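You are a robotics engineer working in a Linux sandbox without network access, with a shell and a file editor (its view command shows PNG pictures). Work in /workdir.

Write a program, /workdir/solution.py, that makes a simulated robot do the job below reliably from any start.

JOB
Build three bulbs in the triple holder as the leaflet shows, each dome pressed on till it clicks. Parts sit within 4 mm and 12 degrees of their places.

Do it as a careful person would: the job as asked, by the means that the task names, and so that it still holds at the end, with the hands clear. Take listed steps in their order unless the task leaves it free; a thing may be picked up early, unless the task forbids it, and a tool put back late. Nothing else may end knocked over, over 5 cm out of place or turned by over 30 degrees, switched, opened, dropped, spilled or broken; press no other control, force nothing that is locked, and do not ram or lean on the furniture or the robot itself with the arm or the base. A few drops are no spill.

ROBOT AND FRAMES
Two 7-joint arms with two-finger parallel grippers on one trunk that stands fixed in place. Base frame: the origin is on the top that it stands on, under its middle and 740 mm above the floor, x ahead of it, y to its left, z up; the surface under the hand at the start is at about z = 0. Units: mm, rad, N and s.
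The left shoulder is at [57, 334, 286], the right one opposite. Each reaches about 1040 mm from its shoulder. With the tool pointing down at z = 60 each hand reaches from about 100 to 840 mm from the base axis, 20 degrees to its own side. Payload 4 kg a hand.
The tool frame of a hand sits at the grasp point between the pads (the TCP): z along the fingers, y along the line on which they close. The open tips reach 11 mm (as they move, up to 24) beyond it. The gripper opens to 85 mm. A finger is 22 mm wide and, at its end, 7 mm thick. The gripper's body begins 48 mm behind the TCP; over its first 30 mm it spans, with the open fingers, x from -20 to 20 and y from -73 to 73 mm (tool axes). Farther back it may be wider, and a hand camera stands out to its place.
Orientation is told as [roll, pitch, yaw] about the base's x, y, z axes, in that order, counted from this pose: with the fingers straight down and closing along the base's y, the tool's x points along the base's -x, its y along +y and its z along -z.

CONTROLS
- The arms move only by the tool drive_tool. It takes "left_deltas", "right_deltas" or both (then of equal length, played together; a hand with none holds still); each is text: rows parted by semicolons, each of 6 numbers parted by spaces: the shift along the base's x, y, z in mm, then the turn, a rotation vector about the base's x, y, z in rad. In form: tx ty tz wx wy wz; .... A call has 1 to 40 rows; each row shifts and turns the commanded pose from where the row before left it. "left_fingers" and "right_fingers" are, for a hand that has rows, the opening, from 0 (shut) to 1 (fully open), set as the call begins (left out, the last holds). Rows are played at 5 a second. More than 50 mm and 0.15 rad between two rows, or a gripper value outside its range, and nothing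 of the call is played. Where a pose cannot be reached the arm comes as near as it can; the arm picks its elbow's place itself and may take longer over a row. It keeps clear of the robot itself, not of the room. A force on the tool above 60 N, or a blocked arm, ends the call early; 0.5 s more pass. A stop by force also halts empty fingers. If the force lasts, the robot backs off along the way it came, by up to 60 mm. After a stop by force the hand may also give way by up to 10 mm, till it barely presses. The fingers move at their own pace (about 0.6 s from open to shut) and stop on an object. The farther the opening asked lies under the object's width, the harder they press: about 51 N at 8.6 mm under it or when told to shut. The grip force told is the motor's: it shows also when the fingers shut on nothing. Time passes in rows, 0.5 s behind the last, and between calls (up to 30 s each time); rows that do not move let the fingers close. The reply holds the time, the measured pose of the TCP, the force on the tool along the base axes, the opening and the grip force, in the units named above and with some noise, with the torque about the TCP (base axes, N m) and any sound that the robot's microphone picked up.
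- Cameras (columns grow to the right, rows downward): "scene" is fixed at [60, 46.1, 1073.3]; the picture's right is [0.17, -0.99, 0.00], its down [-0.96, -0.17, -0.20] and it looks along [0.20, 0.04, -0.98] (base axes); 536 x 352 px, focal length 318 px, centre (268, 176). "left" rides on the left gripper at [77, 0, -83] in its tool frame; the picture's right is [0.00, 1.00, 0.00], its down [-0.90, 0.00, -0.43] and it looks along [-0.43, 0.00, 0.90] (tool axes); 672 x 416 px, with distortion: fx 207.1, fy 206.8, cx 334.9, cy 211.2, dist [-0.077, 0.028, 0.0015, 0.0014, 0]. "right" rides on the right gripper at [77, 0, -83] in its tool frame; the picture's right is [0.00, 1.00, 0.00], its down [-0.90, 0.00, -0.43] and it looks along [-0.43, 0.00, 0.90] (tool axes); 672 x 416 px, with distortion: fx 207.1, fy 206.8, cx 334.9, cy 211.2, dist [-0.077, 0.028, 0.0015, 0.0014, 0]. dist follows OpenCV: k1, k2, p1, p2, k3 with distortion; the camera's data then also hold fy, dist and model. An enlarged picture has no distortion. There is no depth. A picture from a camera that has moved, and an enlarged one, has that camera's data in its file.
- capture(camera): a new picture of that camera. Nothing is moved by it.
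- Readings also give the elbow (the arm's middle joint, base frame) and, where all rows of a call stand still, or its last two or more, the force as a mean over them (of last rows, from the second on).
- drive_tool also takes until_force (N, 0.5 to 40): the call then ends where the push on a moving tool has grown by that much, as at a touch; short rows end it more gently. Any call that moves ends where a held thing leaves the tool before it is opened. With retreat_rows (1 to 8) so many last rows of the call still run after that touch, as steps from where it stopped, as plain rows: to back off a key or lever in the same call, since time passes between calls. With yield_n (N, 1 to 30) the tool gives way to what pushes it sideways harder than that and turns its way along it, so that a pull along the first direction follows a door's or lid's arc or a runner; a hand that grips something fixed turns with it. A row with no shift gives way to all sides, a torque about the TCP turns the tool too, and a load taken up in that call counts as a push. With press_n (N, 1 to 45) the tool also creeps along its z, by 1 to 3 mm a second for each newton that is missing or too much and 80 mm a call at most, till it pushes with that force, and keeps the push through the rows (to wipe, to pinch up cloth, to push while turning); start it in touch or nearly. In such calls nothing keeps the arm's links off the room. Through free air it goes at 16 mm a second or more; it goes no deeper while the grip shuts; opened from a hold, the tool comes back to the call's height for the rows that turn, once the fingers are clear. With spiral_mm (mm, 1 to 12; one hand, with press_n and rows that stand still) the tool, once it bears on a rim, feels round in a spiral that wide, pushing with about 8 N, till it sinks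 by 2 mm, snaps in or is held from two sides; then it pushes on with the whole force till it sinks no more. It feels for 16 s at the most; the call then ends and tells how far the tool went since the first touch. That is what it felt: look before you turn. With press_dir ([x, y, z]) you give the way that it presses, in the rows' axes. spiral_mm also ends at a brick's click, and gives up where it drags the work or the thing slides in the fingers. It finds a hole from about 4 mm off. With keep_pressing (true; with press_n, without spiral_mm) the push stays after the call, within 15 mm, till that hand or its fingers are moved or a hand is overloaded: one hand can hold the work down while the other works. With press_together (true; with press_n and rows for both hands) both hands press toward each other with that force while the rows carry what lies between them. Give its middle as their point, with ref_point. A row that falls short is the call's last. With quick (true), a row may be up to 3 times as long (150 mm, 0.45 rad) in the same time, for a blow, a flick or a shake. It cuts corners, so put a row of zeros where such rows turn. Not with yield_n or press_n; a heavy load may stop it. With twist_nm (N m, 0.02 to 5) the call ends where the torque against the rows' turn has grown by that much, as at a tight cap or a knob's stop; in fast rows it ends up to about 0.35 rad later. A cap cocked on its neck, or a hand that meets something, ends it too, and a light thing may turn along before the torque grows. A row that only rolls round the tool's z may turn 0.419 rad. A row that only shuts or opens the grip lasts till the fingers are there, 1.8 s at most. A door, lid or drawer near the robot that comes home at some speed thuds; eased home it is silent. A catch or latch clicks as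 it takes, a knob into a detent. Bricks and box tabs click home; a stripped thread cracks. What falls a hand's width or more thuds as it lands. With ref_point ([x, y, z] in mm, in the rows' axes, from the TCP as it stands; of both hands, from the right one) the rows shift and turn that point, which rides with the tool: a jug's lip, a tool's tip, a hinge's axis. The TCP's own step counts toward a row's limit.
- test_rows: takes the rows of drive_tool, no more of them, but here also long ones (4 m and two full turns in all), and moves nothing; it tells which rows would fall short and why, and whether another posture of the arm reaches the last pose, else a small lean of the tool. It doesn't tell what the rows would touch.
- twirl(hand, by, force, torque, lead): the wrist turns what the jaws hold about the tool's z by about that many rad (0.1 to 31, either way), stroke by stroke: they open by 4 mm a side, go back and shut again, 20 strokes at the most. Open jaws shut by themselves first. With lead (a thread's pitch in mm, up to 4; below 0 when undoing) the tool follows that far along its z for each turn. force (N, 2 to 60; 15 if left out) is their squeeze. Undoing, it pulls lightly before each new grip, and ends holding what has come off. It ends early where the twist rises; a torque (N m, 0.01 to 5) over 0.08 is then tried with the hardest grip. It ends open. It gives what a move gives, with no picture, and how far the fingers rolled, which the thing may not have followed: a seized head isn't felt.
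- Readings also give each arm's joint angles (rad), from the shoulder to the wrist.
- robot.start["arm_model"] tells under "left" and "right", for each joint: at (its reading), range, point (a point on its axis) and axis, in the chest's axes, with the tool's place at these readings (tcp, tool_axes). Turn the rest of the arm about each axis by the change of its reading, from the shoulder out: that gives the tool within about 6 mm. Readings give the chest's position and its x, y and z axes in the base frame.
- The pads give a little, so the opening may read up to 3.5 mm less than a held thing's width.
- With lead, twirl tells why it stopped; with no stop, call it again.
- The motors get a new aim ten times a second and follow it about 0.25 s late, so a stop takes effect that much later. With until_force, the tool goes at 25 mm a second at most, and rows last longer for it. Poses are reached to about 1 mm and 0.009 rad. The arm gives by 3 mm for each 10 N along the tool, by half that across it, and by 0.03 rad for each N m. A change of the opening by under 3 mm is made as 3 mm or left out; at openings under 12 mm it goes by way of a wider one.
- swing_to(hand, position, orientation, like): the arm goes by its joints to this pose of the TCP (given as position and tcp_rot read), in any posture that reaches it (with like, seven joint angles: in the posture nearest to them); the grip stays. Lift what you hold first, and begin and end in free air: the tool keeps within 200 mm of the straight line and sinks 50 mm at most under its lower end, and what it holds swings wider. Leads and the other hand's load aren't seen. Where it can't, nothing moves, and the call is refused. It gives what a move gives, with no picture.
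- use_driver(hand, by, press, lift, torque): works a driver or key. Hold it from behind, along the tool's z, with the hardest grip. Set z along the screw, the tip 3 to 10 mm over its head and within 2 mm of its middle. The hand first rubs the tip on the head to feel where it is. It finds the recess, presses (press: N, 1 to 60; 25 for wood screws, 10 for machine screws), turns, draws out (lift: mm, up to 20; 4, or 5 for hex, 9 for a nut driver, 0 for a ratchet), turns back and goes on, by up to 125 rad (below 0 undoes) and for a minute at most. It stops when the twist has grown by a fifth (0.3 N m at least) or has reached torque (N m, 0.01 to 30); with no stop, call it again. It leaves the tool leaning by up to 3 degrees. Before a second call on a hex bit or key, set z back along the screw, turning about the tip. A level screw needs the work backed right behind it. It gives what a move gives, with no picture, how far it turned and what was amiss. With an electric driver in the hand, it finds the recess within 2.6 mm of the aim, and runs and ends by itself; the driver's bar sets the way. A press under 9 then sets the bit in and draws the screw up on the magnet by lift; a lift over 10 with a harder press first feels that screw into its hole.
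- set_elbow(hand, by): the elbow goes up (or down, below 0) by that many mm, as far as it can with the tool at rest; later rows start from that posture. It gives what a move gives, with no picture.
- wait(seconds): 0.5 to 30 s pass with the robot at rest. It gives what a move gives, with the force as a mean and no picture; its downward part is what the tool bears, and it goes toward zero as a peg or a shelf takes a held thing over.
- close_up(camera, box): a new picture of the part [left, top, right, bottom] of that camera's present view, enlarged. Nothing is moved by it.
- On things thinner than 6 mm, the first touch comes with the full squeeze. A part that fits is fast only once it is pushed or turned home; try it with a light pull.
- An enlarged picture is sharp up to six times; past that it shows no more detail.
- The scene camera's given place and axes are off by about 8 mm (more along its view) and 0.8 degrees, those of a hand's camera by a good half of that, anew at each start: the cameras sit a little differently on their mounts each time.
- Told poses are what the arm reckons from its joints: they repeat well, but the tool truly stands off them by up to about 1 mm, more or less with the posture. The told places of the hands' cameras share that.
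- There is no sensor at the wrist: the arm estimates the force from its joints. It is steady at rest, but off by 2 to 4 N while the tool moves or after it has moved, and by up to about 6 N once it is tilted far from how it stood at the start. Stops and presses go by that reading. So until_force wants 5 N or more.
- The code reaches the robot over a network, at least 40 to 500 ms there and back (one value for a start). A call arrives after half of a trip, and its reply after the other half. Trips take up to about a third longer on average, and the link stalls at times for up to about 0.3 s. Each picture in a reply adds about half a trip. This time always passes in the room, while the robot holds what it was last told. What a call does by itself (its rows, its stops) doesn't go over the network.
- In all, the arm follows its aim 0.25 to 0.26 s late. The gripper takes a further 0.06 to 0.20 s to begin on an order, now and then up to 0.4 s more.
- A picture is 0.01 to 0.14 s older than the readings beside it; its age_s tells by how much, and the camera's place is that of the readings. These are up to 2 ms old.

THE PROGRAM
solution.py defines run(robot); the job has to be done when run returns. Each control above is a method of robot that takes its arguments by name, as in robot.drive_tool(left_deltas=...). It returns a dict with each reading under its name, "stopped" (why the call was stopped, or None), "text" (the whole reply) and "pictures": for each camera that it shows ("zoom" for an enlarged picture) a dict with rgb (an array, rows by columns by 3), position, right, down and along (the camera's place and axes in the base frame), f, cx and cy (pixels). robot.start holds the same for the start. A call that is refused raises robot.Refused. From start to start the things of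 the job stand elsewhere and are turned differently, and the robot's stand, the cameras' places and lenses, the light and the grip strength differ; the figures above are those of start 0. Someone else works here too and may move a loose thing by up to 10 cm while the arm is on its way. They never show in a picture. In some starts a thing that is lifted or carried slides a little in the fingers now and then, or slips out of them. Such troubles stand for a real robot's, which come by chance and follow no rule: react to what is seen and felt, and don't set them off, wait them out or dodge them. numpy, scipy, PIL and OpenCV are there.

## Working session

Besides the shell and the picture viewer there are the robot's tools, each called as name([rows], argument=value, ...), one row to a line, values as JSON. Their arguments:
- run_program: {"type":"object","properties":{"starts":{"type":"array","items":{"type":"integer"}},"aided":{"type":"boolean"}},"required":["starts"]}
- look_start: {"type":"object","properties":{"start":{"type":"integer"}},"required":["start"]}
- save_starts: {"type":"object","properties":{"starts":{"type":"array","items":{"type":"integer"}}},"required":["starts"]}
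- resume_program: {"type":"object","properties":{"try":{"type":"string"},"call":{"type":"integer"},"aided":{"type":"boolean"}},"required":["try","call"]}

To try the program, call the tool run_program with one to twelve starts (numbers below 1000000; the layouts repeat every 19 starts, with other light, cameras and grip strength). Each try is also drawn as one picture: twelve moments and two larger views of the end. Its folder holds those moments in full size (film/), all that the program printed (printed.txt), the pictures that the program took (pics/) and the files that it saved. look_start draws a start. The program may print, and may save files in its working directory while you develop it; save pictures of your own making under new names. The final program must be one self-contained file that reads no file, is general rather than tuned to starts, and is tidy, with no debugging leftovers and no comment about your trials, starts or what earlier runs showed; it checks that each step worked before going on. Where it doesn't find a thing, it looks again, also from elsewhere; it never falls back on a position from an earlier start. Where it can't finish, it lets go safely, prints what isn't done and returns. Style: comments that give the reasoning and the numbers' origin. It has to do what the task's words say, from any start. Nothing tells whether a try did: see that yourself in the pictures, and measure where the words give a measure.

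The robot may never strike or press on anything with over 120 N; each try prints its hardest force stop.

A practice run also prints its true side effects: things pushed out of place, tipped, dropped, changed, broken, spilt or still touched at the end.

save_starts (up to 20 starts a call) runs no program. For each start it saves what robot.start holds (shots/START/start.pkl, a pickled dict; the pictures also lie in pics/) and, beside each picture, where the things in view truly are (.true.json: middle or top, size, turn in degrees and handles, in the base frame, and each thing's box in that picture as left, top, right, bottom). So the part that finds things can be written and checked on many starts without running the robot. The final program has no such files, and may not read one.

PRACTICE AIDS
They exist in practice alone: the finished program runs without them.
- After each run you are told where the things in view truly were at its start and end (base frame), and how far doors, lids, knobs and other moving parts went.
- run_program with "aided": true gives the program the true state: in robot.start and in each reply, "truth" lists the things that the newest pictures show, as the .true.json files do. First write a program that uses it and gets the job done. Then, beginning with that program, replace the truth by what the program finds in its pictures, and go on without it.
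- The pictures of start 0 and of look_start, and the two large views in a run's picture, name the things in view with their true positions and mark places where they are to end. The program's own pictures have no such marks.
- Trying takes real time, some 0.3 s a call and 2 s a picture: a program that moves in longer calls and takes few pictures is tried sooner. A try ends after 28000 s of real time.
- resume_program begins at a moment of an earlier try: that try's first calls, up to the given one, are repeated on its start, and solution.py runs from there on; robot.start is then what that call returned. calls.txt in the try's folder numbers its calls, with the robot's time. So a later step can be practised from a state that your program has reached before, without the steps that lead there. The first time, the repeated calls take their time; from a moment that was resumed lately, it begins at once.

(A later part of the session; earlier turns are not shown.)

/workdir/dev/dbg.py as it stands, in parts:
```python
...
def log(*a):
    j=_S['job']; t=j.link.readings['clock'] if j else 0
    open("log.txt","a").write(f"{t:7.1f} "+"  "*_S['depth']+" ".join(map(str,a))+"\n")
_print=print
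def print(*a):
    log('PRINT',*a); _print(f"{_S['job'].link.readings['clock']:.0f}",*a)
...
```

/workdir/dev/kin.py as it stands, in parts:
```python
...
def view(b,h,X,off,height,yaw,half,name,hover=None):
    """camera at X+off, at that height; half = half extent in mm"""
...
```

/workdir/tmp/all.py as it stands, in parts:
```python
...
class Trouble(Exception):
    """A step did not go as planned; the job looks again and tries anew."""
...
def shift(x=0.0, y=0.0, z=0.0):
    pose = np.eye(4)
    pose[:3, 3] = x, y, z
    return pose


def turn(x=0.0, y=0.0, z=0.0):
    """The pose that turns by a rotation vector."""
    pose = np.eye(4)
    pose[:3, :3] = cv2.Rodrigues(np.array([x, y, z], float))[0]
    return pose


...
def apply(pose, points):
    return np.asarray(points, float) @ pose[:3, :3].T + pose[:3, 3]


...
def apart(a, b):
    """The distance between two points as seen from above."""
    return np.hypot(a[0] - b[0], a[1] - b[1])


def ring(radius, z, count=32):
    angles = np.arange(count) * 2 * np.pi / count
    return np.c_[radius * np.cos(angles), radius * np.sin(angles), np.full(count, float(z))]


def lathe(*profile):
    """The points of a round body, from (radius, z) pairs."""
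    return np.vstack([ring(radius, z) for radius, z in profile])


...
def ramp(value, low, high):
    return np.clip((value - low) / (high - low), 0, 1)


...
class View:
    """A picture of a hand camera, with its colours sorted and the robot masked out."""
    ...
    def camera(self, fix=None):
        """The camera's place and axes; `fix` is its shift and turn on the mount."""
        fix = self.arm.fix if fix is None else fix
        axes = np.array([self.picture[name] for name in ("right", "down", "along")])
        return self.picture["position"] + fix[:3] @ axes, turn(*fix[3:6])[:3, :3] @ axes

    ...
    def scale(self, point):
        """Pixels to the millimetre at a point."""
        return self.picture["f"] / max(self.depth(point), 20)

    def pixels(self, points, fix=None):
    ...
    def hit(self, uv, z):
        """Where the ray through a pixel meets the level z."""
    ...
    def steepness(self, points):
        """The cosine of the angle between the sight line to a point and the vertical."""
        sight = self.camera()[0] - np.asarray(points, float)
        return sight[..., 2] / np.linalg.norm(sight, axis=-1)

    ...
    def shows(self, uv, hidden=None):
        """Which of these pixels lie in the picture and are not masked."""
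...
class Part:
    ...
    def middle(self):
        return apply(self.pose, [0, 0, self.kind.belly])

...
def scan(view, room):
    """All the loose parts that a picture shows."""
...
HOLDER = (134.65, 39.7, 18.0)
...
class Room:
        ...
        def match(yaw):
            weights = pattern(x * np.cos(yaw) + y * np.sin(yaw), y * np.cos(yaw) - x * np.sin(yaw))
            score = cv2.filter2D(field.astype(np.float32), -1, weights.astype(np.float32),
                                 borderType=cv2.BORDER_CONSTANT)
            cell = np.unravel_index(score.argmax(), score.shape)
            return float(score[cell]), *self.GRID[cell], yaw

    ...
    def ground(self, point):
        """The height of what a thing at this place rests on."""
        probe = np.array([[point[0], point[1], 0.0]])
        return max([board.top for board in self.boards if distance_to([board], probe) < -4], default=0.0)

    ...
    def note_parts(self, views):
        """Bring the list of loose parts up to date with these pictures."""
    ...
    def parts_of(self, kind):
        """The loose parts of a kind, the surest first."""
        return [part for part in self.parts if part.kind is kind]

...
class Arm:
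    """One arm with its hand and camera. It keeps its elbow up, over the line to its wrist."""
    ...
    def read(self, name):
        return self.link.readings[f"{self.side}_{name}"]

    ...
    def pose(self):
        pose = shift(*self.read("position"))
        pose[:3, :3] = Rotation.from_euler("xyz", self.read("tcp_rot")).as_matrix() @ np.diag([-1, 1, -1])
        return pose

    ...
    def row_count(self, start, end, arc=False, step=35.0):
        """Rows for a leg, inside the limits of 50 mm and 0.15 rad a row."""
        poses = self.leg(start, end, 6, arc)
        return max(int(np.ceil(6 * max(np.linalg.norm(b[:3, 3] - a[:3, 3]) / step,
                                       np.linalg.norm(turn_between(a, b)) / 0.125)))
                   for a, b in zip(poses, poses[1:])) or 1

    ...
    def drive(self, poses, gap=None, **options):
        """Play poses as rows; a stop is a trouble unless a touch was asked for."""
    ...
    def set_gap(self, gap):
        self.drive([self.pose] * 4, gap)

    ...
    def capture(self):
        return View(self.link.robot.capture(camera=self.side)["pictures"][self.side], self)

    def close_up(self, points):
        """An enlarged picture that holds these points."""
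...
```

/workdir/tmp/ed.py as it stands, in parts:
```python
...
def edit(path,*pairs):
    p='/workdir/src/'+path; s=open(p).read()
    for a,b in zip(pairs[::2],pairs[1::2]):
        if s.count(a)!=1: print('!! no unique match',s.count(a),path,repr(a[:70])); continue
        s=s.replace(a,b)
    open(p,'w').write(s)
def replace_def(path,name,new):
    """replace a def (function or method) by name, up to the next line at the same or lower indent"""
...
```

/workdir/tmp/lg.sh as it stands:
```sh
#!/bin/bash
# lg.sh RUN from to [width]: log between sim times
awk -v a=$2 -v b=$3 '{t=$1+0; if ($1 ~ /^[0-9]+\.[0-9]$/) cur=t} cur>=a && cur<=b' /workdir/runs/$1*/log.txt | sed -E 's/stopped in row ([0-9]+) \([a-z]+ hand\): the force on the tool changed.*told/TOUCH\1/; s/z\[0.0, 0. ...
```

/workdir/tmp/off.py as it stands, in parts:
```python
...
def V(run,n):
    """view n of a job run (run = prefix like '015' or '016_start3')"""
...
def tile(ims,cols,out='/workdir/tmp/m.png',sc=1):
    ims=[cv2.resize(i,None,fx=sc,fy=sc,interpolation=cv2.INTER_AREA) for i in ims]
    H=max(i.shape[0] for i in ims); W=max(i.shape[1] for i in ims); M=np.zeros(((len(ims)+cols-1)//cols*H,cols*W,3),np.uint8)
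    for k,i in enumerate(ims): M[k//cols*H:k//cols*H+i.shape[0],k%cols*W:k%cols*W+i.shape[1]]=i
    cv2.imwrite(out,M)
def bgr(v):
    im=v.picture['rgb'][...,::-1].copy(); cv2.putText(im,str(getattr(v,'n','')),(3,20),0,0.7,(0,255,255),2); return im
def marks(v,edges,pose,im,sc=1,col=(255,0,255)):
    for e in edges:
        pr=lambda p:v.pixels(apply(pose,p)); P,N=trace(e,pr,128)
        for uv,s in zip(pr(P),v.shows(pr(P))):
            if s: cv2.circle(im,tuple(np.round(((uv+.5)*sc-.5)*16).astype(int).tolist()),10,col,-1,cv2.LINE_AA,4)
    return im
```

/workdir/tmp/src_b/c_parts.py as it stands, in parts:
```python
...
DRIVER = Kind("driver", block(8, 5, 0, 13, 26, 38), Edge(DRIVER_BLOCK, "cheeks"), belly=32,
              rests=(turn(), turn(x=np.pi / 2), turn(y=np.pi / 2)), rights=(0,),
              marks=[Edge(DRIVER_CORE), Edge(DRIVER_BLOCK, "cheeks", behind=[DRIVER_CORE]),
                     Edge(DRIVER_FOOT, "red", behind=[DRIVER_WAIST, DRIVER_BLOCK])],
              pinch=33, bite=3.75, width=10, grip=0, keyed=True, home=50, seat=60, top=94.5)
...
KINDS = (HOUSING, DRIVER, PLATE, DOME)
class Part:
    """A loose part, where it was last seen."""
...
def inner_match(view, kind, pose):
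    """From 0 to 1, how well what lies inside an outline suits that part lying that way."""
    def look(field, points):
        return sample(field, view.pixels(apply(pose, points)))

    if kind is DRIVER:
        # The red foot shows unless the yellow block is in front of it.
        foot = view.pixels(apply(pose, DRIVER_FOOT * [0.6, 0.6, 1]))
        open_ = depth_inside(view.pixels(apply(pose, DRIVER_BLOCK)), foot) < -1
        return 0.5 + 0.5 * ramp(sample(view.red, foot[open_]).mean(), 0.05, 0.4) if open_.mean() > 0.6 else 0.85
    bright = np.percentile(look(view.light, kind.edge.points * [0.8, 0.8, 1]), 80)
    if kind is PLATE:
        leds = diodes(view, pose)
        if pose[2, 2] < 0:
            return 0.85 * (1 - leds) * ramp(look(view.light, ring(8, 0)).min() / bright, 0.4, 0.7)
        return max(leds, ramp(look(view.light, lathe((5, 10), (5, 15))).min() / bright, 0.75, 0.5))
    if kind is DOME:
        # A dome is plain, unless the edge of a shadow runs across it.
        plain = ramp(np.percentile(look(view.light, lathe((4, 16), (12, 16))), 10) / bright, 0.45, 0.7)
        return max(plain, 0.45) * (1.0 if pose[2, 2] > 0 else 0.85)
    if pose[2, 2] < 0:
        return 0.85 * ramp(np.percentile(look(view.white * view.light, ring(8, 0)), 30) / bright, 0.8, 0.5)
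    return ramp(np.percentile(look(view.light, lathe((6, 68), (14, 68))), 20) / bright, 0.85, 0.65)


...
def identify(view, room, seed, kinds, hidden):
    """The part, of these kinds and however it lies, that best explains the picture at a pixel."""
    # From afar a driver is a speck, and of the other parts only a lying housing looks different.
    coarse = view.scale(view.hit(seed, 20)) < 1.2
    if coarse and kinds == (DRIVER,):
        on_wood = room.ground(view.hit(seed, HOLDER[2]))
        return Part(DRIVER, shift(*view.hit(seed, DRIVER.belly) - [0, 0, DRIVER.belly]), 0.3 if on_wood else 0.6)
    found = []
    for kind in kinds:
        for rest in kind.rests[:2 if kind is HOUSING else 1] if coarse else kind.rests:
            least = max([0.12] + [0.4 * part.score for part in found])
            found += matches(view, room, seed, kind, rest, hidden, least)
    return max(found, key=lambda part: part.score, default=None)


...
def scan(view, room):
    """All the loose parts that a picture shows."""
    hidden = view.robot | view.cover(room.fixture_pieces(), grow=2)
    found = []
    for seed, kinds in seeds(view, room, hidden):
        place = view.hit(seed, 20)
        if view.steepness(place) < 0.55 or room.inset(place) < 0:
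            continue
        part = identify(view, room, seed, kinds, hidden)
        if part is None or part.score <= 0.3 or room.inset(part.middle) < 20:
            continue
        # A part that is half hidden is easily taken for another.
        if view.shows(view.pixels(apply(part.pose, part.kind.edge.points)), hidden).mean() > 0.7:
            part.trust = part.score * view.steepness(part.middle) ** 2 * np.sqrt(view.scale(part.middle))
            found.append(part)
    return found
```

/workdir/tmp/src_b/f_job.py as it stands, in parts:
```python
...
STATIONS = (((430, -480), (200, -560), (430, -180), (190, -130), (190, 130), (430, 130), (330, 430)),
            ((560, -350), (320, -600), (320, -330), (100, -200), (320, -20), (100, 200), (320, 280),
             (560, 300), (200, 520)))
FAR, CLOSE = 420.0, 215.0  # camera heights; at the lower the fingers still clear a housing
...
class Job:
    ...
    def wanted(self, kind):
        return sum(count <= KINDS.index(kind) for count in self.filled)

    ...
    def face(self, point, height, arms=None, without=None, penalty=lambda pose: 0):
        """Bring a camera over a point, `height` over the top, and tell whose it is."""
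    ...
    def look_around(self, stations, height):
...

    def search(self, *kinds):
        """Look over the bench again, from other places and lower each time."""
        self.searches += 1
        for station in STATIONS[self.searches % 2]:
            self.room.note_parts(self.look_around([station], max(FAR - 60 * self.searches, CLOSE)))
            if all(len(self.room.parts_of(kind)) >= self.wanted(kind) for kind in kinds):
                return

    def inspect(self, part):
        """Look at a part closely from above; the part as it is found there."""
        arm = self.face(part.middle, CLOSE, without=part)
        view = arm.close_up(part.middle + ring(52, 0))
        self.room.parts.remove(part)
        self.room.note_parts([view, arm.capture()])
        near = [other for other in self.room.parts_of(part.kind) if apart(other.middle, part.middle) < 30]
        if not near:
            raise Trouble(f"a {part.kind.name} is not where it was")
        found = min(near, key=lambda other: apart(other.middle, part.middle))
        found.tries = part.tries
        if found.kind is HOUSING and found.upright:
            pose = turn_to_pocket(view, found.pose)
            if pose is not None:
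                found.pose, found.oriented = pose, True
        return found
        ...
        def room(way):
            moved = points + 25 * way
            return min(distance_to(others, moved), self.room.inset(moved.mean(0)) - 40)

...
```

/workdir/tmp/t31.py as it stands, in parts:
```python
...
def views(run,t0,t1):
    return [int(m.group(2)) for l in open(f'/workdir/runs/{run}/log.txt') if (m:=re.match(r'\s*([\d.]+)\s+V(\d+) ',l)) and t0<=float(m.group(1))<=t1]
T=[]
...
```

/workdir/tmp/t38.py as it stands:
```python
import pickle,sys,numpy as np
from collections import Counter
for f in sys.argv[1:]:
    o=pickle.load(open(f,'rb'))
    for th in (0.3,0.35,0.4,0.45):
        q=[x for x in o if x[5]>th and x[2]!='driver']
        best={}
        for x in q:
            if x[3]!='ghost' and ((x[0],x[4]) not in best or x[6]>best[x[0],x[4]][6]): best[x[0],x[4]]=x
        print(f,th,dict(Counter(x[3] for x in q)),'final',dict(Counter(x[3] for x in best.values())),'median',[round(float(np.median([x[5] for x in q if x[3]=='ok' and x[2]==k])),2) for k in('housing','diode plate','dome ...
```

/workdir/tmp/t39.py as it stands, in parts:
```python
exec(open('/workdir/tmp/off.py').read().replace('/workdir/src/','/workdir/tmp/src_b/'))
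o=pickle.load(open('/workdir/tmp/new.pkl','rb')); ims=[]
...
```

View /workdir/tmp/m.png

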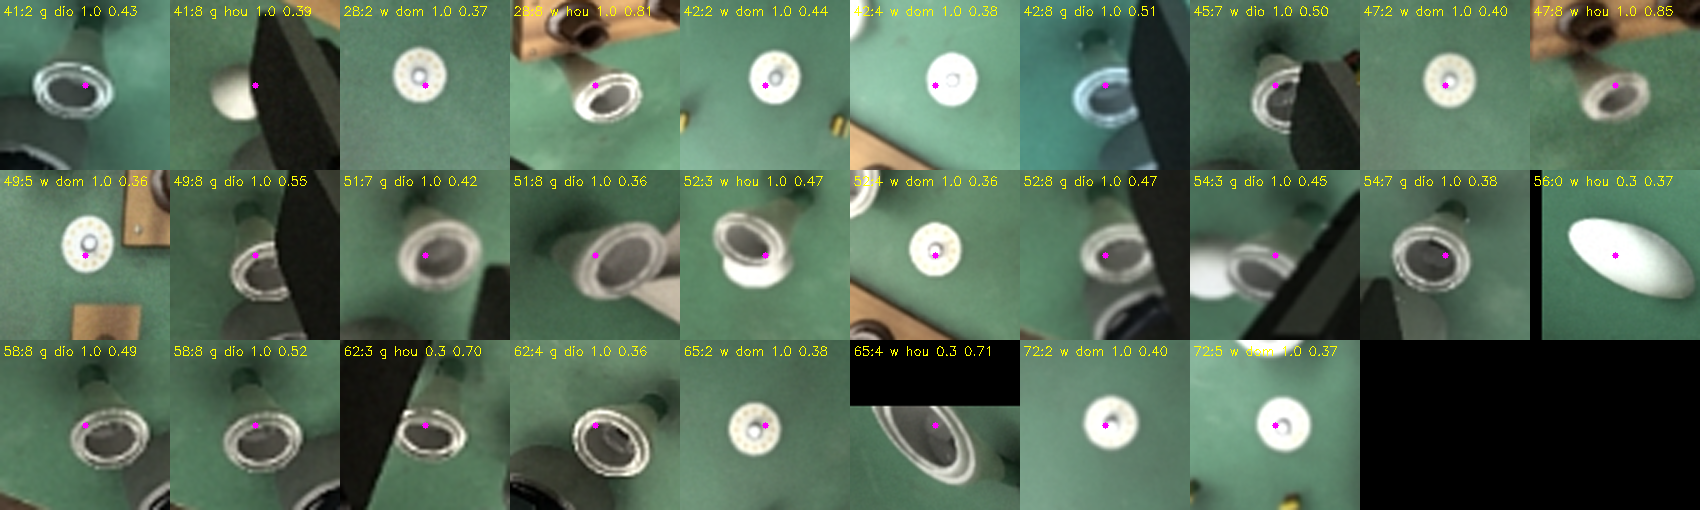

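```bash
cd /workdir && cp tmp/src_b/c_fit.py src/c_fit.py && python - <<'EOF'
exec(open('tmp/ed.py').read())
edit('c_parts.py','''        return max(leds, ramp(look(view.light, lathe((5, 10), (5, 15))).min() / bright, 0.75, 0.5))
''','''        # Glare can wash out both the diodes and the dark post; then its size has to tell.
        return max(leds, ramp(look(view.light, lathe((5, 10), (5, 15))).min() / bright, 0.75, 0.5), 0.5)
''','''        on_wood = room.ground(view.hit(seed, HOLDER[2]))
        return Part(DRIVER, shift(*view.hit(seed, DRIVER.belly) - [0, 0, DRIVER.belly]), 0.3 if on_wood else 0.6)
''','''        speck = Part(DRIVER, shift(*view.hit(seed, DRIVER.belly) - [0, 0, DRIVER.belly]), 0.6)
        return None if room.ground(view.hit(seed, HOLDER[2])) else speck
''','part.score <= 0.3 or','part.score < 0.35 or')
replace_def('f_job.py','search','''
    def search(self, *kinds):
        """Look over the bench again, from other places and lower each time, and then closely at
        the boards, on which a driver hardly shows."""
        self.searches += 1
        height = max(FAR - 60 * self.searches, CLOSE)
        looks = itertools.chain((self.look_around([station], height) for station in STATIONS[self.searches % 2]),
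                                (self.look_at_board(board) for board in self.room.boards))
        for views in looks:
            self.room.note_parts(views)
            if all(len(self.room.parts_of(kind)) >= self.wanted(kind) for kind in kinds):
                return

    def look_at_board(self, board):
        views = []
        for along in (-board.a / 2, board.a / 2):
            point = apply(shift(board.x, board.y) @ turn(z=board.yaw), [along, 0, board.top])
            try:
                views.append(self.face(point, 260).close_up(point + ring(90, 0)))
            except Trouble:
                continue
        return views
''')
EOF
cat > dev/chaos.py <<'EOF'

# ======== practice only: drop one part of each kind on its way ========
_C=dict(todo=None,on=False)
_ins=Job.insert
def _cinsert(self,arm,socket):
    if _C['todo'] is None:
        _C['rng']=np.random.default_rng(int(abs(self.link.robot.start['left_position'][0]*1000)+self.link.readings['clock']*10))
        _C['todo']={k:int(_C['rng'].integers(3)) for k in KINDS if k.name.split()[0] in CHAOS}
    k=arm.held.kind
    if k in _C['todo']:
        _C['todo'][k]-=1
        _C['on']=_C['todo'][k]<0
    try: return _ins(self,arm,socket)
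    finally: _C['on']=False
Job.insert=_cinsert
_follow=Arm.follow
def _cfollow(self,legs):
    if not(_C['on'] and self.held): return _follow(self,legs)
    _C['on']=False; k=self.held.kind; del _C['todo'][k]
    rows=[self.row_count(*l) for l in legs]; at=int(_C['rng'].integers(sum(rows)))
    for leg,n in zip(legs,rows):
        if at>=n: _follow(self,[leg]); at-=n; continue
        P=self.leg(leg[0],leg[1],n,leg[2])
        if at: _follow(self,[(leg[0],P[at],leg[2])])
        log('CHAOS drop',k.name,self.pose[:3,3].round()); _print('drop',k.name,self.pose[:3,3].round())
        g=self.held.gap; self.held.gap=None
        self.drive((P[at:]+[P[-1]]*3)[:4],min(g+12,85)); self.set_gap(k.grip)
        raise Trouble(f"a {k.name} slipped")
Arm.follow=_cfollow
_cap=Arm.capture
def _tcap(self):
    r=self.link.robot.capture(camera=self.side); v=View(r['pictures'][self.side],self)
    t=r.get('truth'); t=t.get('things') if isinstance(t,dict) else t
    if t: log('TRUTH',[(x['name'].split()[-1][:4],*[round(c) for c in x['centre']]) for x in t if 'centre' in x and x['name'].split()[-1] in('housing','driver','plate','dome') and round(x['centre'][2]) not in {'housing':(35,59),'driver':(19,69),'plate':(8,98),'dome':(16,104)}[x['name'].split()[-1]]] or '')
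    return v
Arm.capture=_tcap
CHAOS=('housing','driver','diode','dome')
EOF
./build.sh dev/chaos.py; (python tmp/t37.py src tmp/new.pkl; python tmp/t38.py tmp/new.pkl) ; python tmp/t31.py | tail -4 | sed 's/np.float64//g'
```

```text
1557 194.949535725
tmp/new.pkl 0.3 {'ok': 1193, 'ghost': 13, 'wrong': 7} final {'ok': 225} median [0.84, 0.99, 0.9]
tmp/new.pkl 0.35 {'ok': 1193, 'ghost': 13, 'wrong': 7} final {'ok': 225} median [0.84, 0.99, 0.9]
tmp/new.pkl 0.4 {'ok': 1191, 'ghost': 9, 'wrong': 6} final {'ok': 225} median [0.84, 0.99, 0.9]
tmp/new.pkl 0.45 {'ok': 1175, 'wrong': 5, 'ghost': 6} final {'ok': 225} median [0.84, 0.99, 0.9]
BAD 026_start28 20 sc0.4 st0.99 [('dome', [175.6, -74.2, 11.0], 0, (1.0), (0.47))]
ok 41 bad 1 miss 0 cpu 19.645023285
```

run_program(starts=[101,102,103,104,105,106], aided=true)

```text
start 101: the program ran to its end; ended at 1202 s after 716 calls; force stops 0; side effects: none; picture: runs/035_start101/film.png
truly, at the start (base frame, mm): bulb housing middle [299.0, 410.0, 35.0], turned -126.0 degrees; lamp driver middle [400.0, -300.0, 19.0], turned 17.0 degrees; diode plate middle [315.0, -526.0, 8.0], turned -169.0 degrees; bulb housing middle [47.0, 150.0, 35.0], turned -128.0 degrees; lamp driver middle [410.0, -226.0, 19.0], turned 5.0 degrees; diode plate middle [196.0, -166.0, 8.0], turned 41.0 degrees; bulb housing middle [165.0, 102.0, 35.0], turned -73.0 degrees; lamp driver middle [343.0, -393.0, 19.0], turned 14.0 degrees; diode plate middle [330.0, -264.0, 8.0], turned 117.0 degrees; bulb dome middle [111.0, -117.0, 16.0], turned -27.0 degrees; bulb dome middle [374.0, 183.0, 16.0], turned 17.0 degrees; bulb dome middle [406.0, -19.0, 16.0], turned 112.0 degrees; leaflet middle [588.0, -141.0, 133.0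], turned -90.0 degrees; housing board middle [263.0, 271.0, 11.0], turned -95.0 degrees; tray middle [370.0, 850.0, 14.0], turned -90.0 degrees
truly, at the end (base frame, mm): bulb housing middle [300.0, 15.0, 59.0], turned 90.0 degrees; bulb housing middle [300.0, -75.0, 59.0], turned -90.0 degrees; diode plate middle [300.0, 16.0, 98.0], turned 41.0 degrees; bulb housing middle [300.0, -165.0, 59.0], turned -89.0 degrees; bulb dome middle [300.0, -165.0, 104.0], turned 31.0 degrees; bulb dome middle [300.0, 15.0, 104.0], turned 16.0 degrees; bulb dome middle [300.0, -75.0, 104.0], turned 140.0 degrees; driver board block middle [250.0, -350.0, 9.0], turned -90.0 degrees
drop housing [223.  -4. 131.]
191 Trying again: a housing slipped.
201 Trying again: a housing is not in its place.
drop driver [ 328. -331.  110.]
437 Trying again: a driver slipped.
460 Trying again: a driver is not in its place.
521 Trying again: the fingers did not get a driver.
drop diode plate [ 266. -228.  132.]
781 Trying again: a diode plate slipped.
789 Trying again: a diode plate is not in its place.
drop dome [293.  87. 140.]
992 Trying again: a dome slipped.
1003 Trying again: a dome is not in its place.
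1134 Trying again: a dome is not where it was.
1190 All three bulbs are built.
filled [4, 4, 4] views 123 calls 467 cpu 84 wall 1198

start 102: the program ran to its end; ended at 669 s after 495 calls; force stops 0; side effects: none; picture: runs/035_start102/film.png
truly, at the start (base frame, mm): bulb housing middle [352.0, 222.0, 35.0], turned 172.0 degrees; lamp driver middle [390.0, -178.0, 19.0], turned 48.0 degrees; diode plate middle [161.0, -212.0, 8.0], turned -27.0 degrees; bulb housing middle [425.0, -116.0, 35.0], turned 94.0 degrees; lamp driver middle [155.0, -92.0, 19.0], turned -45.0 degrees; diode plate middle [359.0, -340.0, 8.0], turned 0.0 degrees; bulb housing middle [159.0, -22.0, 35.0], turned -126.0 degrees; lamp driver middle [311.0, -426.0, 19.0], turned -110.0 degrees; diode plate middle [435.0, -310.0, 8.0], turned 2.0 degrees; bulb dome middle [388.0, 391.0, 16.0], turned -104.0 degrees; bulb dome middle [171.0, 101.0, 16.0], turned -132.0 degrees; bulb dome middle [346.0, 65.0, 16.0], turned -176.0 degrees; housing board middle [260.0, 170.0, 11.0], turned -90.0 degrees; leaflet middle [627.0, -51.0, 133.0], turned -89.0 degrees
truly, at the end (base frame, mm): bulb housing middle [300.0, -35.0, 59.0], turned 90.0 degrees; lamp driver middle [300.0, -124.0, 69.0], turned 90.0 degrees; diode plate middle [161.0, -212.0, 8.0], turned -27.0 degrees; bulb housing middle [300.0, -215.0, 59.0], turned -90.0 degrees; lamp driver middle [299.0, -34.0, 69.0], turned -90.0 degrees; diode plate middle [359.0, -340.0, 8.0], turned 0.0 degrees; bulb housing middle [300.0, -125.0, 59.0], turned -90.0 degrees; lamp driver middle [298.0, -369.0, 8.0], turned -66.0 degrees; diode plate middle [435.0, -310.0, 8.0], turned 2.0 degrees; bulb dome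 middle [388.0, 391.0, 16.0], turned -104.0 degrees; bulb dome middle [171.0, 101.0, 16.0], turned -132.0 degrees; bulb dome middle [346.0, 65.0, 16.0], turned -176.0 degrees; driver board block middle [250.0, -400.0, 9.0], turned -90.0 degrees
126 Trying again: a housing is not where it was.
drop housing [449.  32. 170.]
252 Trying again: a housing slipped.
257 Trying again: a housing is not in its place.
322 Trying again: a housing has moved.
326 Trying again: the left arm fell 18 mm short.
329 Trying again: the left arm fell 30 mm short.
333 Trying again: the left arm fell 26 mm short.
336 Trying again: the left arm fell 24 mm short.
340 Trying again: the left arm fell 15 mm short.
drop driver [ 306. -387.  100.]
524 Trying again: a driver slipped.
542 Trying again: a driver is not in its place.
549 Trying again: there was no room to take a driver.
559 Trying again: there was no room to take a driver.
568 Trying again: there was no room to take a driver.
578 Trying again: there was no room to take a driver.
587 Trying again: there was no room to take a driver.
596 Trying again: there was no room to take a driver.
606 Trying again: there was no room to take a driver.
614 Trying again: there was no room to take a driver.
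624 Trying again: there was no room to take a driver.
633 Trying again: there was no room to take a driver.
642 Trying again: there was no room to take a driver.
651 Trying again: there was no room to take a driver.
660 Stopped: there was no room to take a driver. Not fitted: 1 of the drivers, 3 of the diode plates, 3 of the domes.
filled [1, 2, 2] views 109 calls 290 cpu 112 wall 746

start 103: the program ran to its end; ended at 404 s after 294 calls; force stops 0; side effects: none; picture: runs/035_start103/film.png
truly, at the start (base frame, mm): bulb housing middle [383.0, 158.0, 35.0], turned 59.0 degrees; diode plate middle [396.0, -325.0, 8.0], turned -152.0 degrees; bulb housing middle [445.0, 284.0, 35.0], turned -93.0 degrees; lamp driver middle [353.0, -249.0, 19.0], turned 119.0 degrees; diode plate middle [390.0, -447.0, 8.0], turned 30.0 degrees; bulb housing middle [139.0, -4.0, 35.0], turned -158.0 degrees; lamp driver middle [316.0, -409.0, 19.0], turned -47.0 degrees; diode plate middle [137.0, -248.0, 8.0], turned 70.0 degrees; bulb dome middle [68.0, 165.0, 16.0], turned -110.0 degrees; bulb dome middle [422.0, -214.0, 16.0], turned -139.0 degrees; bulb dome middle [537.0, 74.0, 16.0], turned 100.0 degrees; housing board middle [224.0, 62.0, 11.0], turned -114.0 degrees; tray middle [370.0, 750.0, 14.0], turned -90.0 degrees; leaflet middle [593.0, -264.0, 133.0], turned -87.0 degrees
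truly, at the end (base frame, mm): bulb housing middle [300.0, -175.0, 59.0], turned 90.0 degrees; lamp driver middle [86.0, -419.0, 19.0], turned -176.0 degrees; diode plate middle [396.0, -325.0, 8.0], turned -152.0 degrees; bulb housing middle [300.0, -85.0, 59.0], turned -89.0 degrees; lamp driver middle [353.0, -249.0, 19.0], turned 119.0 degrees; diode plate middle [390.0, -447.0, 8.0], turned 30.0 degrees; bulb housing middle [252.0, -335.0, 28.0], turned -108.0 degrees; lamp driver middle [316.0, -409.0, 19.0], turned -47.0 degrees; diode plate middle [137.0, -248.0, 8.0], turned 70.0 degrees; bulb dome middle [68.0, 165.0, 16.0], turned -110.0 degrees; bulb dome middle [422.0, -214.0, 16.0], turned -139.0 degrees; bulb dome middle [537.0, 74.0, 16.0], turned 100.0 degrees; driver board block middle [250.0, -450.0, 9.0], turned -90.0 degrees
drop housing [ 247. -280.  129.]
174 Trying again: a housing slipped.
182 Trying again: a housing is not in its place.
285 Trying again: a housing has moved.
312 Trying again: a housing is not where it was.
320 Trying again: a housing is not where it was.
327 Trying again: a housing is not where it was.
334 Trying again: a housing is not where it was.
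340 Trying again: a housing is not where it was.
348 Trying again: a housing is not where it was.
356 Trying again: a housing is not where it was.
364 Trying again: a housing is not where it was.
370 Trying again: a housing is not where it was.
377 Trying again: a housing is not where it was.
383 Trying again: a housing is not where it was.
390 Stopped: a housing is not where it was. Not fitted: 1 of the housings, 3 of the drivers, 3 of the diode plates, 3 of the domes.
filled [0, 1, 1] views 73 calls 158 cpu 47 wall 420

start 104: the program ran to its end; ended at 565 s after 359 calls; force stops 0; side effects: none; picture: runs/035_start104/film.png
truly, at the start (base frame, mm): bulb housing middle [237.0, -101.0, 35.0], turned 102.0 degrees; lamp driver middle [320.0, -354.0, 19.0], turned 143.0 degrees; diode plate middle [408.0, -460.0, 8.0], turned -122.0 degrees; bulb housing middle [378.0, -57.0, 35.0], turned 127.0 degrees; lamp driver middle [670.0, -245.0, 19.0], turned -144.0 degrees; diode plate middle [662.0, -100.0, 8.0], turned 66.0 degrees; bulb housing middle [333.0, 57.0, 35.0], turned -73.0 degrees; lamp driver middle [572.0, -134.0, 19.0], turned -77.0 degrees; diode plate middle [533.0, -522.0, 8.0], turned 105.0 degrees; bulb dome middle [310.0, -268.0, 16.0], turned 175.0 degrees; bulb dome middle [236.0, 94.0, 16.0], turned -118.0 degrees; bulb dome middle [119.0, 163.0, 16.0], turned -28.0 degrees; leaflet middle [492.0, 154.0, 133.0], turned -39.0 degrees; driver board block middle [495.0, -354.0, 9.0], turned -45.0 degrees
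truly, at the end (base frame, mm): bulb housing middle [336.0, -123.0, 59.0], turned 135.0 degrees; lamp driver middle [320.0, -354.0, 19.0], turned 143.0 degrees; diode plate middle [408.0, -460.0, 8.0], turned -122.0 degrees; bulb housing middle [400.0, -187.0, 59.0], turned 135.0 degrees; lamp driver middle [670.0, -245.0, 19.0], turned -144.0 degrees; diode plate middle [662.0, -100.0, 8.0], turned 66.0 degrees; bulb housing middle [276.0, 21.0, 20.0], turned -72.0 degrees; lamp driver middle [572.0, -134.0, 19.0], turned -77.0 degrees; diode plate middle [533.0, -522.0, 8.0], turned 105.0 degrees; bulb dome middle [310.0, -268.0, 16.0], turned 175.0 degrees; bulb dome middle [245.0, 106.0, 16.0], turned -116.0 degrees; bulb dome middle [119.0, 163.0, 16.0], turned -28.0 degrees; leaflet middle [492.0, 154.0, 133.0], turned -39.0 degrees
drop housing [247. -14. 119.]
163 Trying again: a housing slipped.
170 Trying again: a housing is not in its place.
230 Trying again: there was no room to take a housing.
256 Trying again: there was no room to take a housing.
283 Trying again: there was no room to take a housing.
310 Trying again: there was no room to take a housing.
338 Trying again: there was no room to take a housing.
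364 Trying again: there was no room to take a housing.
390 Trying again: there was no room to take a housing.
414 Trying again: there was no room to take a housing.
434 Trying again: there was no room to take a housing.
458 Trying again: there was no room to take a housing.
517 Trying again: there was no room to take a housing.
540 Trying again: there was no room to take a housing.
560 Stopped: there was no room to take a housing. Not fitted: 1 of the housings, 3 of the drivers, 3 of the diode plates, 3 of the domes.
filled [1, 1, 0] views 71 calls 213 cpu 108 wall 683

start 105: the program ran to its end; ended at 819 s after 506 calls; force stops 0; side effects: none; picture: runs/035_start105/film.png
truly, at the start (base frame, mm): bulb housing middle [82.0, 194.0, 35.0], turned 109.0 degrees; lamp driver middle [483.0, -364.0, 19.0], turned 2.0 degrees; diode plate middle [202.0, -134.0, 8.0], turned -142.0 degrees; bulb housing middle [346.0, 157.0, 35.0], turned 96.0 degrees; lamp driver middle [208.0, -485.0, 19.0], turned -18.0 degrees; diode plate middle [379.0, -453.0, 8.0], turned 53.0 degrees; bulb housing middle [233.0, 36.0, 35.0], turned -179.0 degrees; lamp driver middle [375.0, -295.0, 19.0], turned 60.0 degrees; diode plate middle [415.0, -203.0, 8.0], turned 152.0 degrees; bulb dome middle [509.0, 173.0, 16.0], turned 56.0 degrees; bulb dome middle [445.0, -2.0, 16.0], turned 179.0 degrees; bulb dome middle [362.0, 444.0, 16.0], turned -6.0 degrees; leaflet middle [603.0, -150.0, 133.0], turned -90.0 degrees; housing board middle [260.0, 220.0, 11.0], turned -90.0 degrees
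truly, at the end (base frame, mm): bulb housing middle [300.0, 15.0, 59.0], turned -90.0 degrees; lamp driver middle [483.0, -364.0, 19.0], turned 2.0 degrees; diode plate middle [202.0, -134.0, 8.0], turned -142.0 degrees; bulb housing middle [300.0, -75.0, 59.0], turned -90.0 degrees; diode plate middle [379.0, -453.0, 8.0], turned 53.0 degrees; bulb housing middle [301.0, -165.0, 59.0], turned -90.0 degrees; lamp driver middle [374.0, -294.0, 19.0], turned 60.0 degrees; diode plate middle [415.0, -203.0, 8.0], turned 152.0 degrees; bulb dome middle [509.0, 173.0, 16.0], turned 56.0 degrees; bulb dome middle [445.0, -2.0, 16.0], turned 179.0 degrees; bulb dome middle [362.0, 444.0, 16.0], turned -6.0 degrees; driver board block middle [250.0, -350.0, 9.0], turned -90.0 degrees; leaflet middle [603.0, -150.0, 133.0], turned -90.0 degrees
drop housing [309.  76. 130.]
210 Trying again: a housing slipped.
218 Trying again: a housing is not in its place.
223 Trying again: a housing is not where it was.
258 Trying again: a housing is not where it was.
303 Trying again: a housing has moved.
313 Trying again: a housing is not where it was.
488 Trying again: a housing has moved.
500 Trying again: a housing has moved.
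516 Trying again: a housing has moved.
637 Trying again: a housing is not where it was.
801 Trying again: swing_to was refused: it found no way there; nothing moved.
801 Trying again: swing_to was refused: it found no way there; nothing moved.
801 Trying again: swing_to was refused: it found no way there; nothing moved.
801 Trying again: swing_to was refused: it found no way there; nothing moved.
801 Trying again: swing_to was refused: it found no way there; nothing moved.
801 Trying again: swing_to was refused: it found no way there; nothing moved.
801 Trying again: swing_to was refused: it found no way there; nothing moved.
801 Trying again: swing_to was refused: it found no way there; nothing moved.
801 Trying again: swing_to was refused: it found no way there; nothing moved.
801 Trying again: swing_to was refused: it found no way there; nothing moved.
801 Trying again: swing_to was refused: it found no way there; nothing moved.
801 Trying again: swing_to was refused: it found no way there; nothing moved.
801 Trying again: swing_to was refused: it found no way there; nothing moved.
801 Trying again: swing_to was refused: it found no way there; nothing moved.
801 Stopped: swing_to was refused: it found no way there; nothing moved. Not fitted: 3 of the drivers, 3 of the diode plates, 3 of the domes.
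801 The right hand could not be cleared away: swing_to was refused: it found no way there; nothing moved.
filled [1, 1, 1] views 99 calls 282 cpu 80 wall 776

start 106: the program ran to its end; ended at 1518 s after 1030 calls; force stops 0; side effects: none; picture: runs/035_start106/film.png
truly, at the start (base frame, mm): bulb housing middle [461.0, 68.0, 35.0], turned 45.0 degrees; lamp driver middle [132.0, -217.0, 19.0], turned 21.0 degrees; diode plate middle [233.0, -109.0, 8.0], turned 174.0 degrees; bulb housing middle [96.0, 108.0, 35.0], turned 42.0 degrees; lamp driver middle [90.0, -139.0, 19.0], turned -95.0 degrees; diode plate middle [416.0, -230.0, 8.0], turned -16.0 degrees; bulb housing middle [197.0, -30.0, 35.0], turned -25.0 degrees; lamp driver middle [110.0, -92.0, 19.0], turned -6.0 degrees; diode plate middle [448.0, -101.0, 8.0], turned -95.0 degrees; bulb dome middle [355.0, 405.0, 16.0], turned 0.0 degrees; bulb dome middle [245.0, 524.0, 16.0], turned 157.0 degrees; bulb dome middle [533.0, 353.0, 16.0], turned -177.0 degrees; housing board middle [260.0, 320.0, 11.0], turned -90.0 degrees; leaflet middle [623.0, 17.0, 133.0], turned -89.0 degrees
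truly, at the end (base frame, mm): bulb housing middle [300.0, 25.0, 59.0], turned 91.0 degrees; bulb housing middle [300.0, 115.0, 59.0], turned -90.0 degrees; diode plate middle [301.0, -65.0, 98.0], turned 15.0 degrees; bulb housing middle [300.0, -65.0, 59.0], turned -90.0 degrees; bulb dome middle [300.0, 25.0, 104.0], turned -59.0 degrees; bulb dome middle [300.0, 115.0, 104.0], turned 67.0 degrees; bulb dome middle [266.0, -13.0, 34.0], turned -142.0 degrees; driver board block middle [250.0, -250.0, 9.0], turned -90.0 degrees
drop housing [231. -63. 115.]
144 Trying again: a housing slipped.
151 Trying again: a housing is not in its place.
drop driver [299.  81. 170.]
314 Trying again: a driver slipped.
329 Trying again: a driver is not in its place.
drop diode plate [ 415. -228.  131.]
676 Trying again: a diode plate slipped.
684 Trying again: a diode plate is not in its place.
859 Trying again: a dome has moved.
drop dome [271. -10. 169.]
886 Trying again: a dome slipped.
892 Trying again: a dome is not in its place.
1009 Trying again: no dome was found.
1014 Trying again: a dome is not in its place.
1116 Trying again: no dome was found.
1121 Trying again: a dome is not in its place.
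1241 Trying again: no dome was found.
1246 Trying again: a dome is not in its place.
1358 Trying again: no dome was found.
1363 Trying again: a dome is not in its place.
1382 Trying again: there was no room to take a dome.
1393 Trying again: a dome is not where it was.
1506 Trying again: no dome was found.
1511 Stopped: a dome is not in its place. Not fitted: 1 of the domes.
filled [3, 4, 4] views 200 calls 602 cpu 128 wall 1380
```

```bash
cd /workdir; cat > tmp/crop.py <<'EOF'
# crop.py RUN x y z r [t0 t1]: best crops of a place from the run's last views
exec(open('/workdir/tmp/off.py').read())
import re
ims=[]
for spec in sys.argv[1:]:
    run,x,y,z,t0,t1,N=spec.split(','); P=np.array([x,y,z],float)
    ns=[int(m[2]) for l in open(f'/workdir/runs/{run}/log.txt') if (m:=re.match(r'\s*([\d.]+)\s+V(\d+) ',l)) and float(t0)<=float(m[1])<=float(t1)]
    vs=[V(run,n) for n in ns[:40]]; vs=[v for v in vs if v.shows(v.pixels(P+ring(12,0,6))).all()]
    vs.sort(key=lambda v:-v.scale(P)*v.steepness(P)**2); pick=[]
    for v in vs:
        if all(np.linalg.norm(v.camera()[0]-w.camera()[0])>40 for w in pick): pick.append(v)
    for v in pick[:int(N)]:
        im=bgr(v)
        for p in scan(v,v.room):
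            if apart(p.middle,P)<80: marks(v,[p.kind.edge],p.pose,im); print(run,v.n,p.kind.name,p.middle.round(1),p.pose[2,2].round(2),round(p.score,2))
        u,w=v.pixels(P).astype(int); r=int(75*v.scale(P)); im=cv2.copyMakeBorder(im,900,900,900,900,0)[w+900-r:w+900+r,u+900-r:u+900+r]
        im=cv2.resize(im,(330,330),interpolation=cv2.INTER_CUBIC); cv2.putText(im,f'{run[9:]}:{v.n}',(3,18),0,0.6,(0,255,255),2); ims.append(im)
tile(ims,4)
EOF
python tmp/crop.py 035_start102,298,-369,8,524,660,2 035_start103,252,-335,28,174,390,2 035_start104,276,21,20,163,560,2 035_start106,266,-13,34,886,1500,2
```

```text
035_start102 89 diode plate [ 357.7 -339.8    2. ] 1.0 0.99
035_start102 89 driver [ 294.8 -356.4    8. ] 0.0 1.0
035_start102 88 diode plate [ 357.9 -339.8    2. ] 1.0 0.99
035_start102 88 driver [ 292.7 -353.4   32. ] 1.0 0.6
035_start103 36 housing [ 239.8 -357.3   12.3] -1.0 0.35
035_start104 45 housing [215.8  64.6  26.6] 0.28 0.44
```

View /workdir/tmp/m.png

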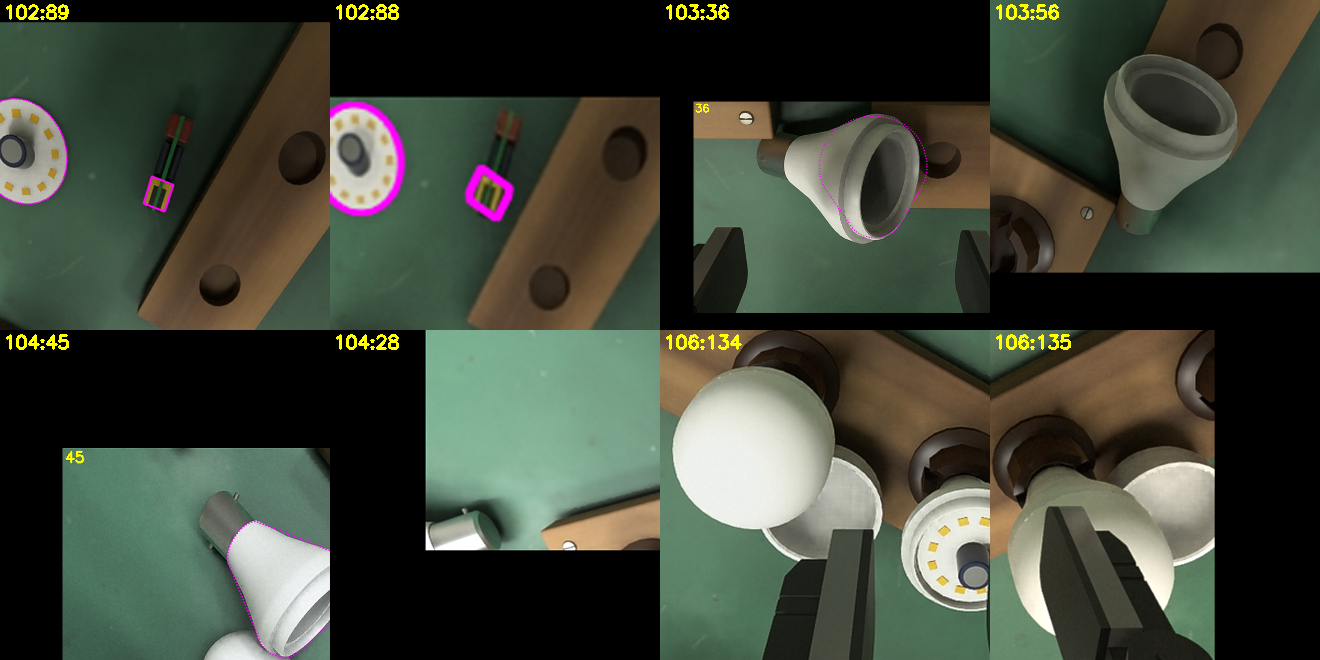

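```bash
cd /workdir && tmp/lg.sh 035_start102 310 346 200 | grep -v "^  *<" | head -60; echo; tmp/lg.sh 035_start105 780 801.5 200 | grep -v "^  *<" | head -24
```

```text
  310.1   . drive r 9  [284.3, -333.9, 271.1] F [-0.8, 1.0, 1.1] g 66.4 q3 -0.072 ez 701   
  313.2   . drive r 9  [214.7, -598.0, 409.6] F [-0.3, 1.1, 1.6] g 66.4 q3 0.511 ez 707   
  314.4   . drive l 3 {'fingers': 0.79} [215.0, 598.1, 409.2] F [-0.6, 1.2, -1.4] g 67.6 q3 0.684 ez 706   
  316.6   . drive l 7  [388.0, 486.9, 302.6] F [0.0, 2.4, -1.7] g 67.6 q3 0.565 ez 698   
  318.8   . drive l 8  [470.8, 269.5, 196.3] F [0.7, 4.2, -1.7] g 67.6 q3 0.192 ez 684   
  321.4   . drive l 9  [405.0, 11.0, 90.7] F [1.4, 4.0, -2.7] g 67.6 q3 0.297 ez 586   
  322.4   . drive l 2  [405.4, 11.2, 55.0] F [-0.1, 2.5, 0.1] g 67.6 q3 0.382 ez 536   
  322.4   take <housing [424.9 -27.9  26.6] yaw 117 zz 0.28 s0.75 t1.29 o0> Pick(left h297 l52 w54.2)
  322.4     V45 left f 749
  322.4     !! a housing has moved
  322.4   !! a housing has moved
  322.4 PRINT Trying again: a housing has moved.
  322.4 recover
  323.7   . drive l 5  [399.8, 23.0, 64.8] F [1.4, 4.7, -2.2] g 67.6 q3 0.419 ez 544   REACH
  324.5   . drive l 3  [399.5, 24.9, 67.0] F [-0.5, 4.0, -2.6] g 67.6 q3 0.422 ez 546   REACH
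  325.3   . drive l 3  [400.3, 26.4, 68.0] F [-0.3, 3.4, -2.1] g 67.6 q3 0.426 ez 548   REACH
  326.1   . drive l 2  [400.1, 28.0, 69.7] F [0.6, 2.6, -1.4] g 67.6 q3 0.412 ez 555   REACH
  326.1   !! the left arm fell 18 mm short
  326.1 PRINT Trying again: the left arm fell 18 mm short.
  326.1 recover
  326.9   . drive l 5  [399.5, 30.1, 71.9] F [1.4, 2.0, -2.3] g 67.6 q3 0.415 ez 557   REACH
  327.7   . drive l 4  [399.1, 32.4, 73.6] F [0.4, 2.0, -2.4] g 67.6 q3 0.393 ez 561   REACH
  328.5   . drive l 4  [399.5, 34.0, 76.3] F [0.4, 1.7, -2.4] g 67.6 q3 0.398 ez 565   REACH
  329.2   . drive l 4  [399.9, 36.1, 77.7] F [0.2, 1.8, -1.4] g 67.6 q3 0.401 ez 566   REACH
  329.2   !! the left arm fell 30 mm short
  329.2 PRINT Trying again: the left arm fell 30 mm short.
  329.2 recover
  330.2   . drive l 5  [399.7, 40.6, 82.0] F [-0.6, 3.7, -2.2] g 67.6 q3 0.374 ez 574   REACH
  331.0   . drive l 4  [399.3, 42.6, 84.1] F [0.1, 3.6, -1.5] g 67.6 q3 0.379 ez 579   REACH
  331.8   . drive l 4  [398.7, 44.2, 85.8] F [-0.3, 4.0, -1.6] g 67.6 q3 0.363 ez 581   REACH
  332.6   . drive l 3  [398.2, 46.3, 88.1] F [0.1, 4.3, -1.5] g 67.6 q3 0.367 ez 584   REACH
  332.6   !! the left arm fell 26 mm short
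  332.6 PRINT Trying again: the left arm fell 26 mm short.
  332.6 recover
  333.6   . drive l 5  [398.1, 51.3, 93.1] F [-0.6, 2.9, -1.4] g 67.6 q3 0.326 ez 593   REACH
  334.4   . drive l 4  [397.8, 54.4, 96.0] F [0.4, 2.8, -1.2] g 67.6 q3 0.312 ez 597   REACH
  335.1   . drive l 3  [397.4, 56.2, 98.1] F [0.1, 3.2, -1.4] g 67.6 q3 0.293 ez 601   REACH
  336.0   . drive l 3  [396.9, 58.4, 100.3] F [0.7, 3.4, -1.3] g 67.6 q3 0.284 ez 603   REACH
  336.0   !! the left arm fell 24 mm short
  336.0 PRINT Trying again: the left arm fell 24 mm short.
  336.0 recover
  337.0   . drive l 5  [396.5, 64.2, 105.9] F [1.5, 4.6, -1.5] g 67.6 q3 0.234 ez 613   REACH
  338.0   . drive l 4  [394.9, 69.5, 110.0] F [0.7, 4.2, -0.7] g 67.6 q3 0.185 ez 619   REACH
  339.0   . drive l 3  [392.8, 74.9, 116.3] F [0.4, 4.9, -1.1] g 67.6 q3 0.12 ez 626   REACH
  339.8   . drive l 2  [392.8, 77.1, 118.4] F [0.3, 4.7, -2.2] g 67.6 q3 0.124 ez 628   REACH
  339.8   !! the left arm fell 15 mm short
  339.8 PRINT Trying again: the left arm fell 15 mm short.
  339.8 recover
  341.4   . drive l 5  [385.4, 99.8, 139.7] F [1.3, 2.4, -1.7] g 67.6 q3 -0.246 ez 646   REACH
  342.3   . drive l 1  [383.0, 105.6, 143.9] F [-0.1, 3.5, -2.4] g 67.6 q3 -0.382 ez 648   
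  342.3   face [392.8, 77.1, 0.0] 300 (left, right)

  780.7     . drive l 11  [214.9, 598.6, 410.5] F [0.5, -1.0, 0.3] g 66.8 q3 1.012 ez 706   
  784.4     . swing l 1  [215.2, 598.5, 410.2] F [1.0, -1.1, 1.9] g 66.8 q3 0.525 ez 707   
  787.8     . drive r 11  [298.2, -294.7, 132.5] F [0.5, -1.5, -0.2] g 66.1 q3 -1.529 ez 619   
  787.8     -> right
  787.8   V96 right f 489
  787.8   V97 right f 207
  787.8   TRUTH 
  787.8   note_parts (V96, V97)
  787.8     -> None 
  787.8   -> <driver [ 375.4 -293.8   32. ] yaw -120 zz 1.00 s0.85 t1.43 o1>
  787.8 fetch <driver [ 375.4 -293.8   32. ] yaw -120 zz 1.00 s0.85 t1.43 o1> 2
  791.1   . drive r 3 {'fingers': 0.27} [298.5, -295.1, 132.8] F [0.6, -1.6, -0.2] g 22.9 q3 -1.527 ez 620   
  793.8   . drive r 9  [376.1, -294.3, 93.8] F [-2.1, -0.9, 0.1] g 22.9 q3 -2.056 ez 625   
  793.8   take <driver [ 375.4 -293.8   32. ] yaw -120 zz 1.00 s0.85 t1.43 o1> Pick(right h60 l0 w10.0)
  793.8     V98 right f 1233
  796.6     . drive r 8 {'until_force': 12} [374.1, -294.8, 53.9] F [-0.3, 0.2, 0.9] g 22.9 q3 -2.18 ez 608   
  798.3     . drive r 3 {'fingers': 0.0} [373.9, -294.8, 53.7] F [-0.4, 0.1, 1.1] g 10.4 q3 -2.182 ez 608   
  799.6     . drive r 3  [373.4, -294.1, 78.7] F [0.9, 0.2, -2.5] g 10.4 q3 -2.093 ez 620   
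  799.6   -> (right, 2)
  799.6 insert right 2
  801.3   . drive r 3  [372.8, -294.4, 170.4] F [-0.1, 1.7, -1.3] g 10.4 q3 -1.845 ez 658   
  801.3   !! swing_to was refused: it found no way there; nothing moved
  801.3 PRINT Trying again: swing_to was refused: it found no way there; nothing moved.
  801.3 recover
```

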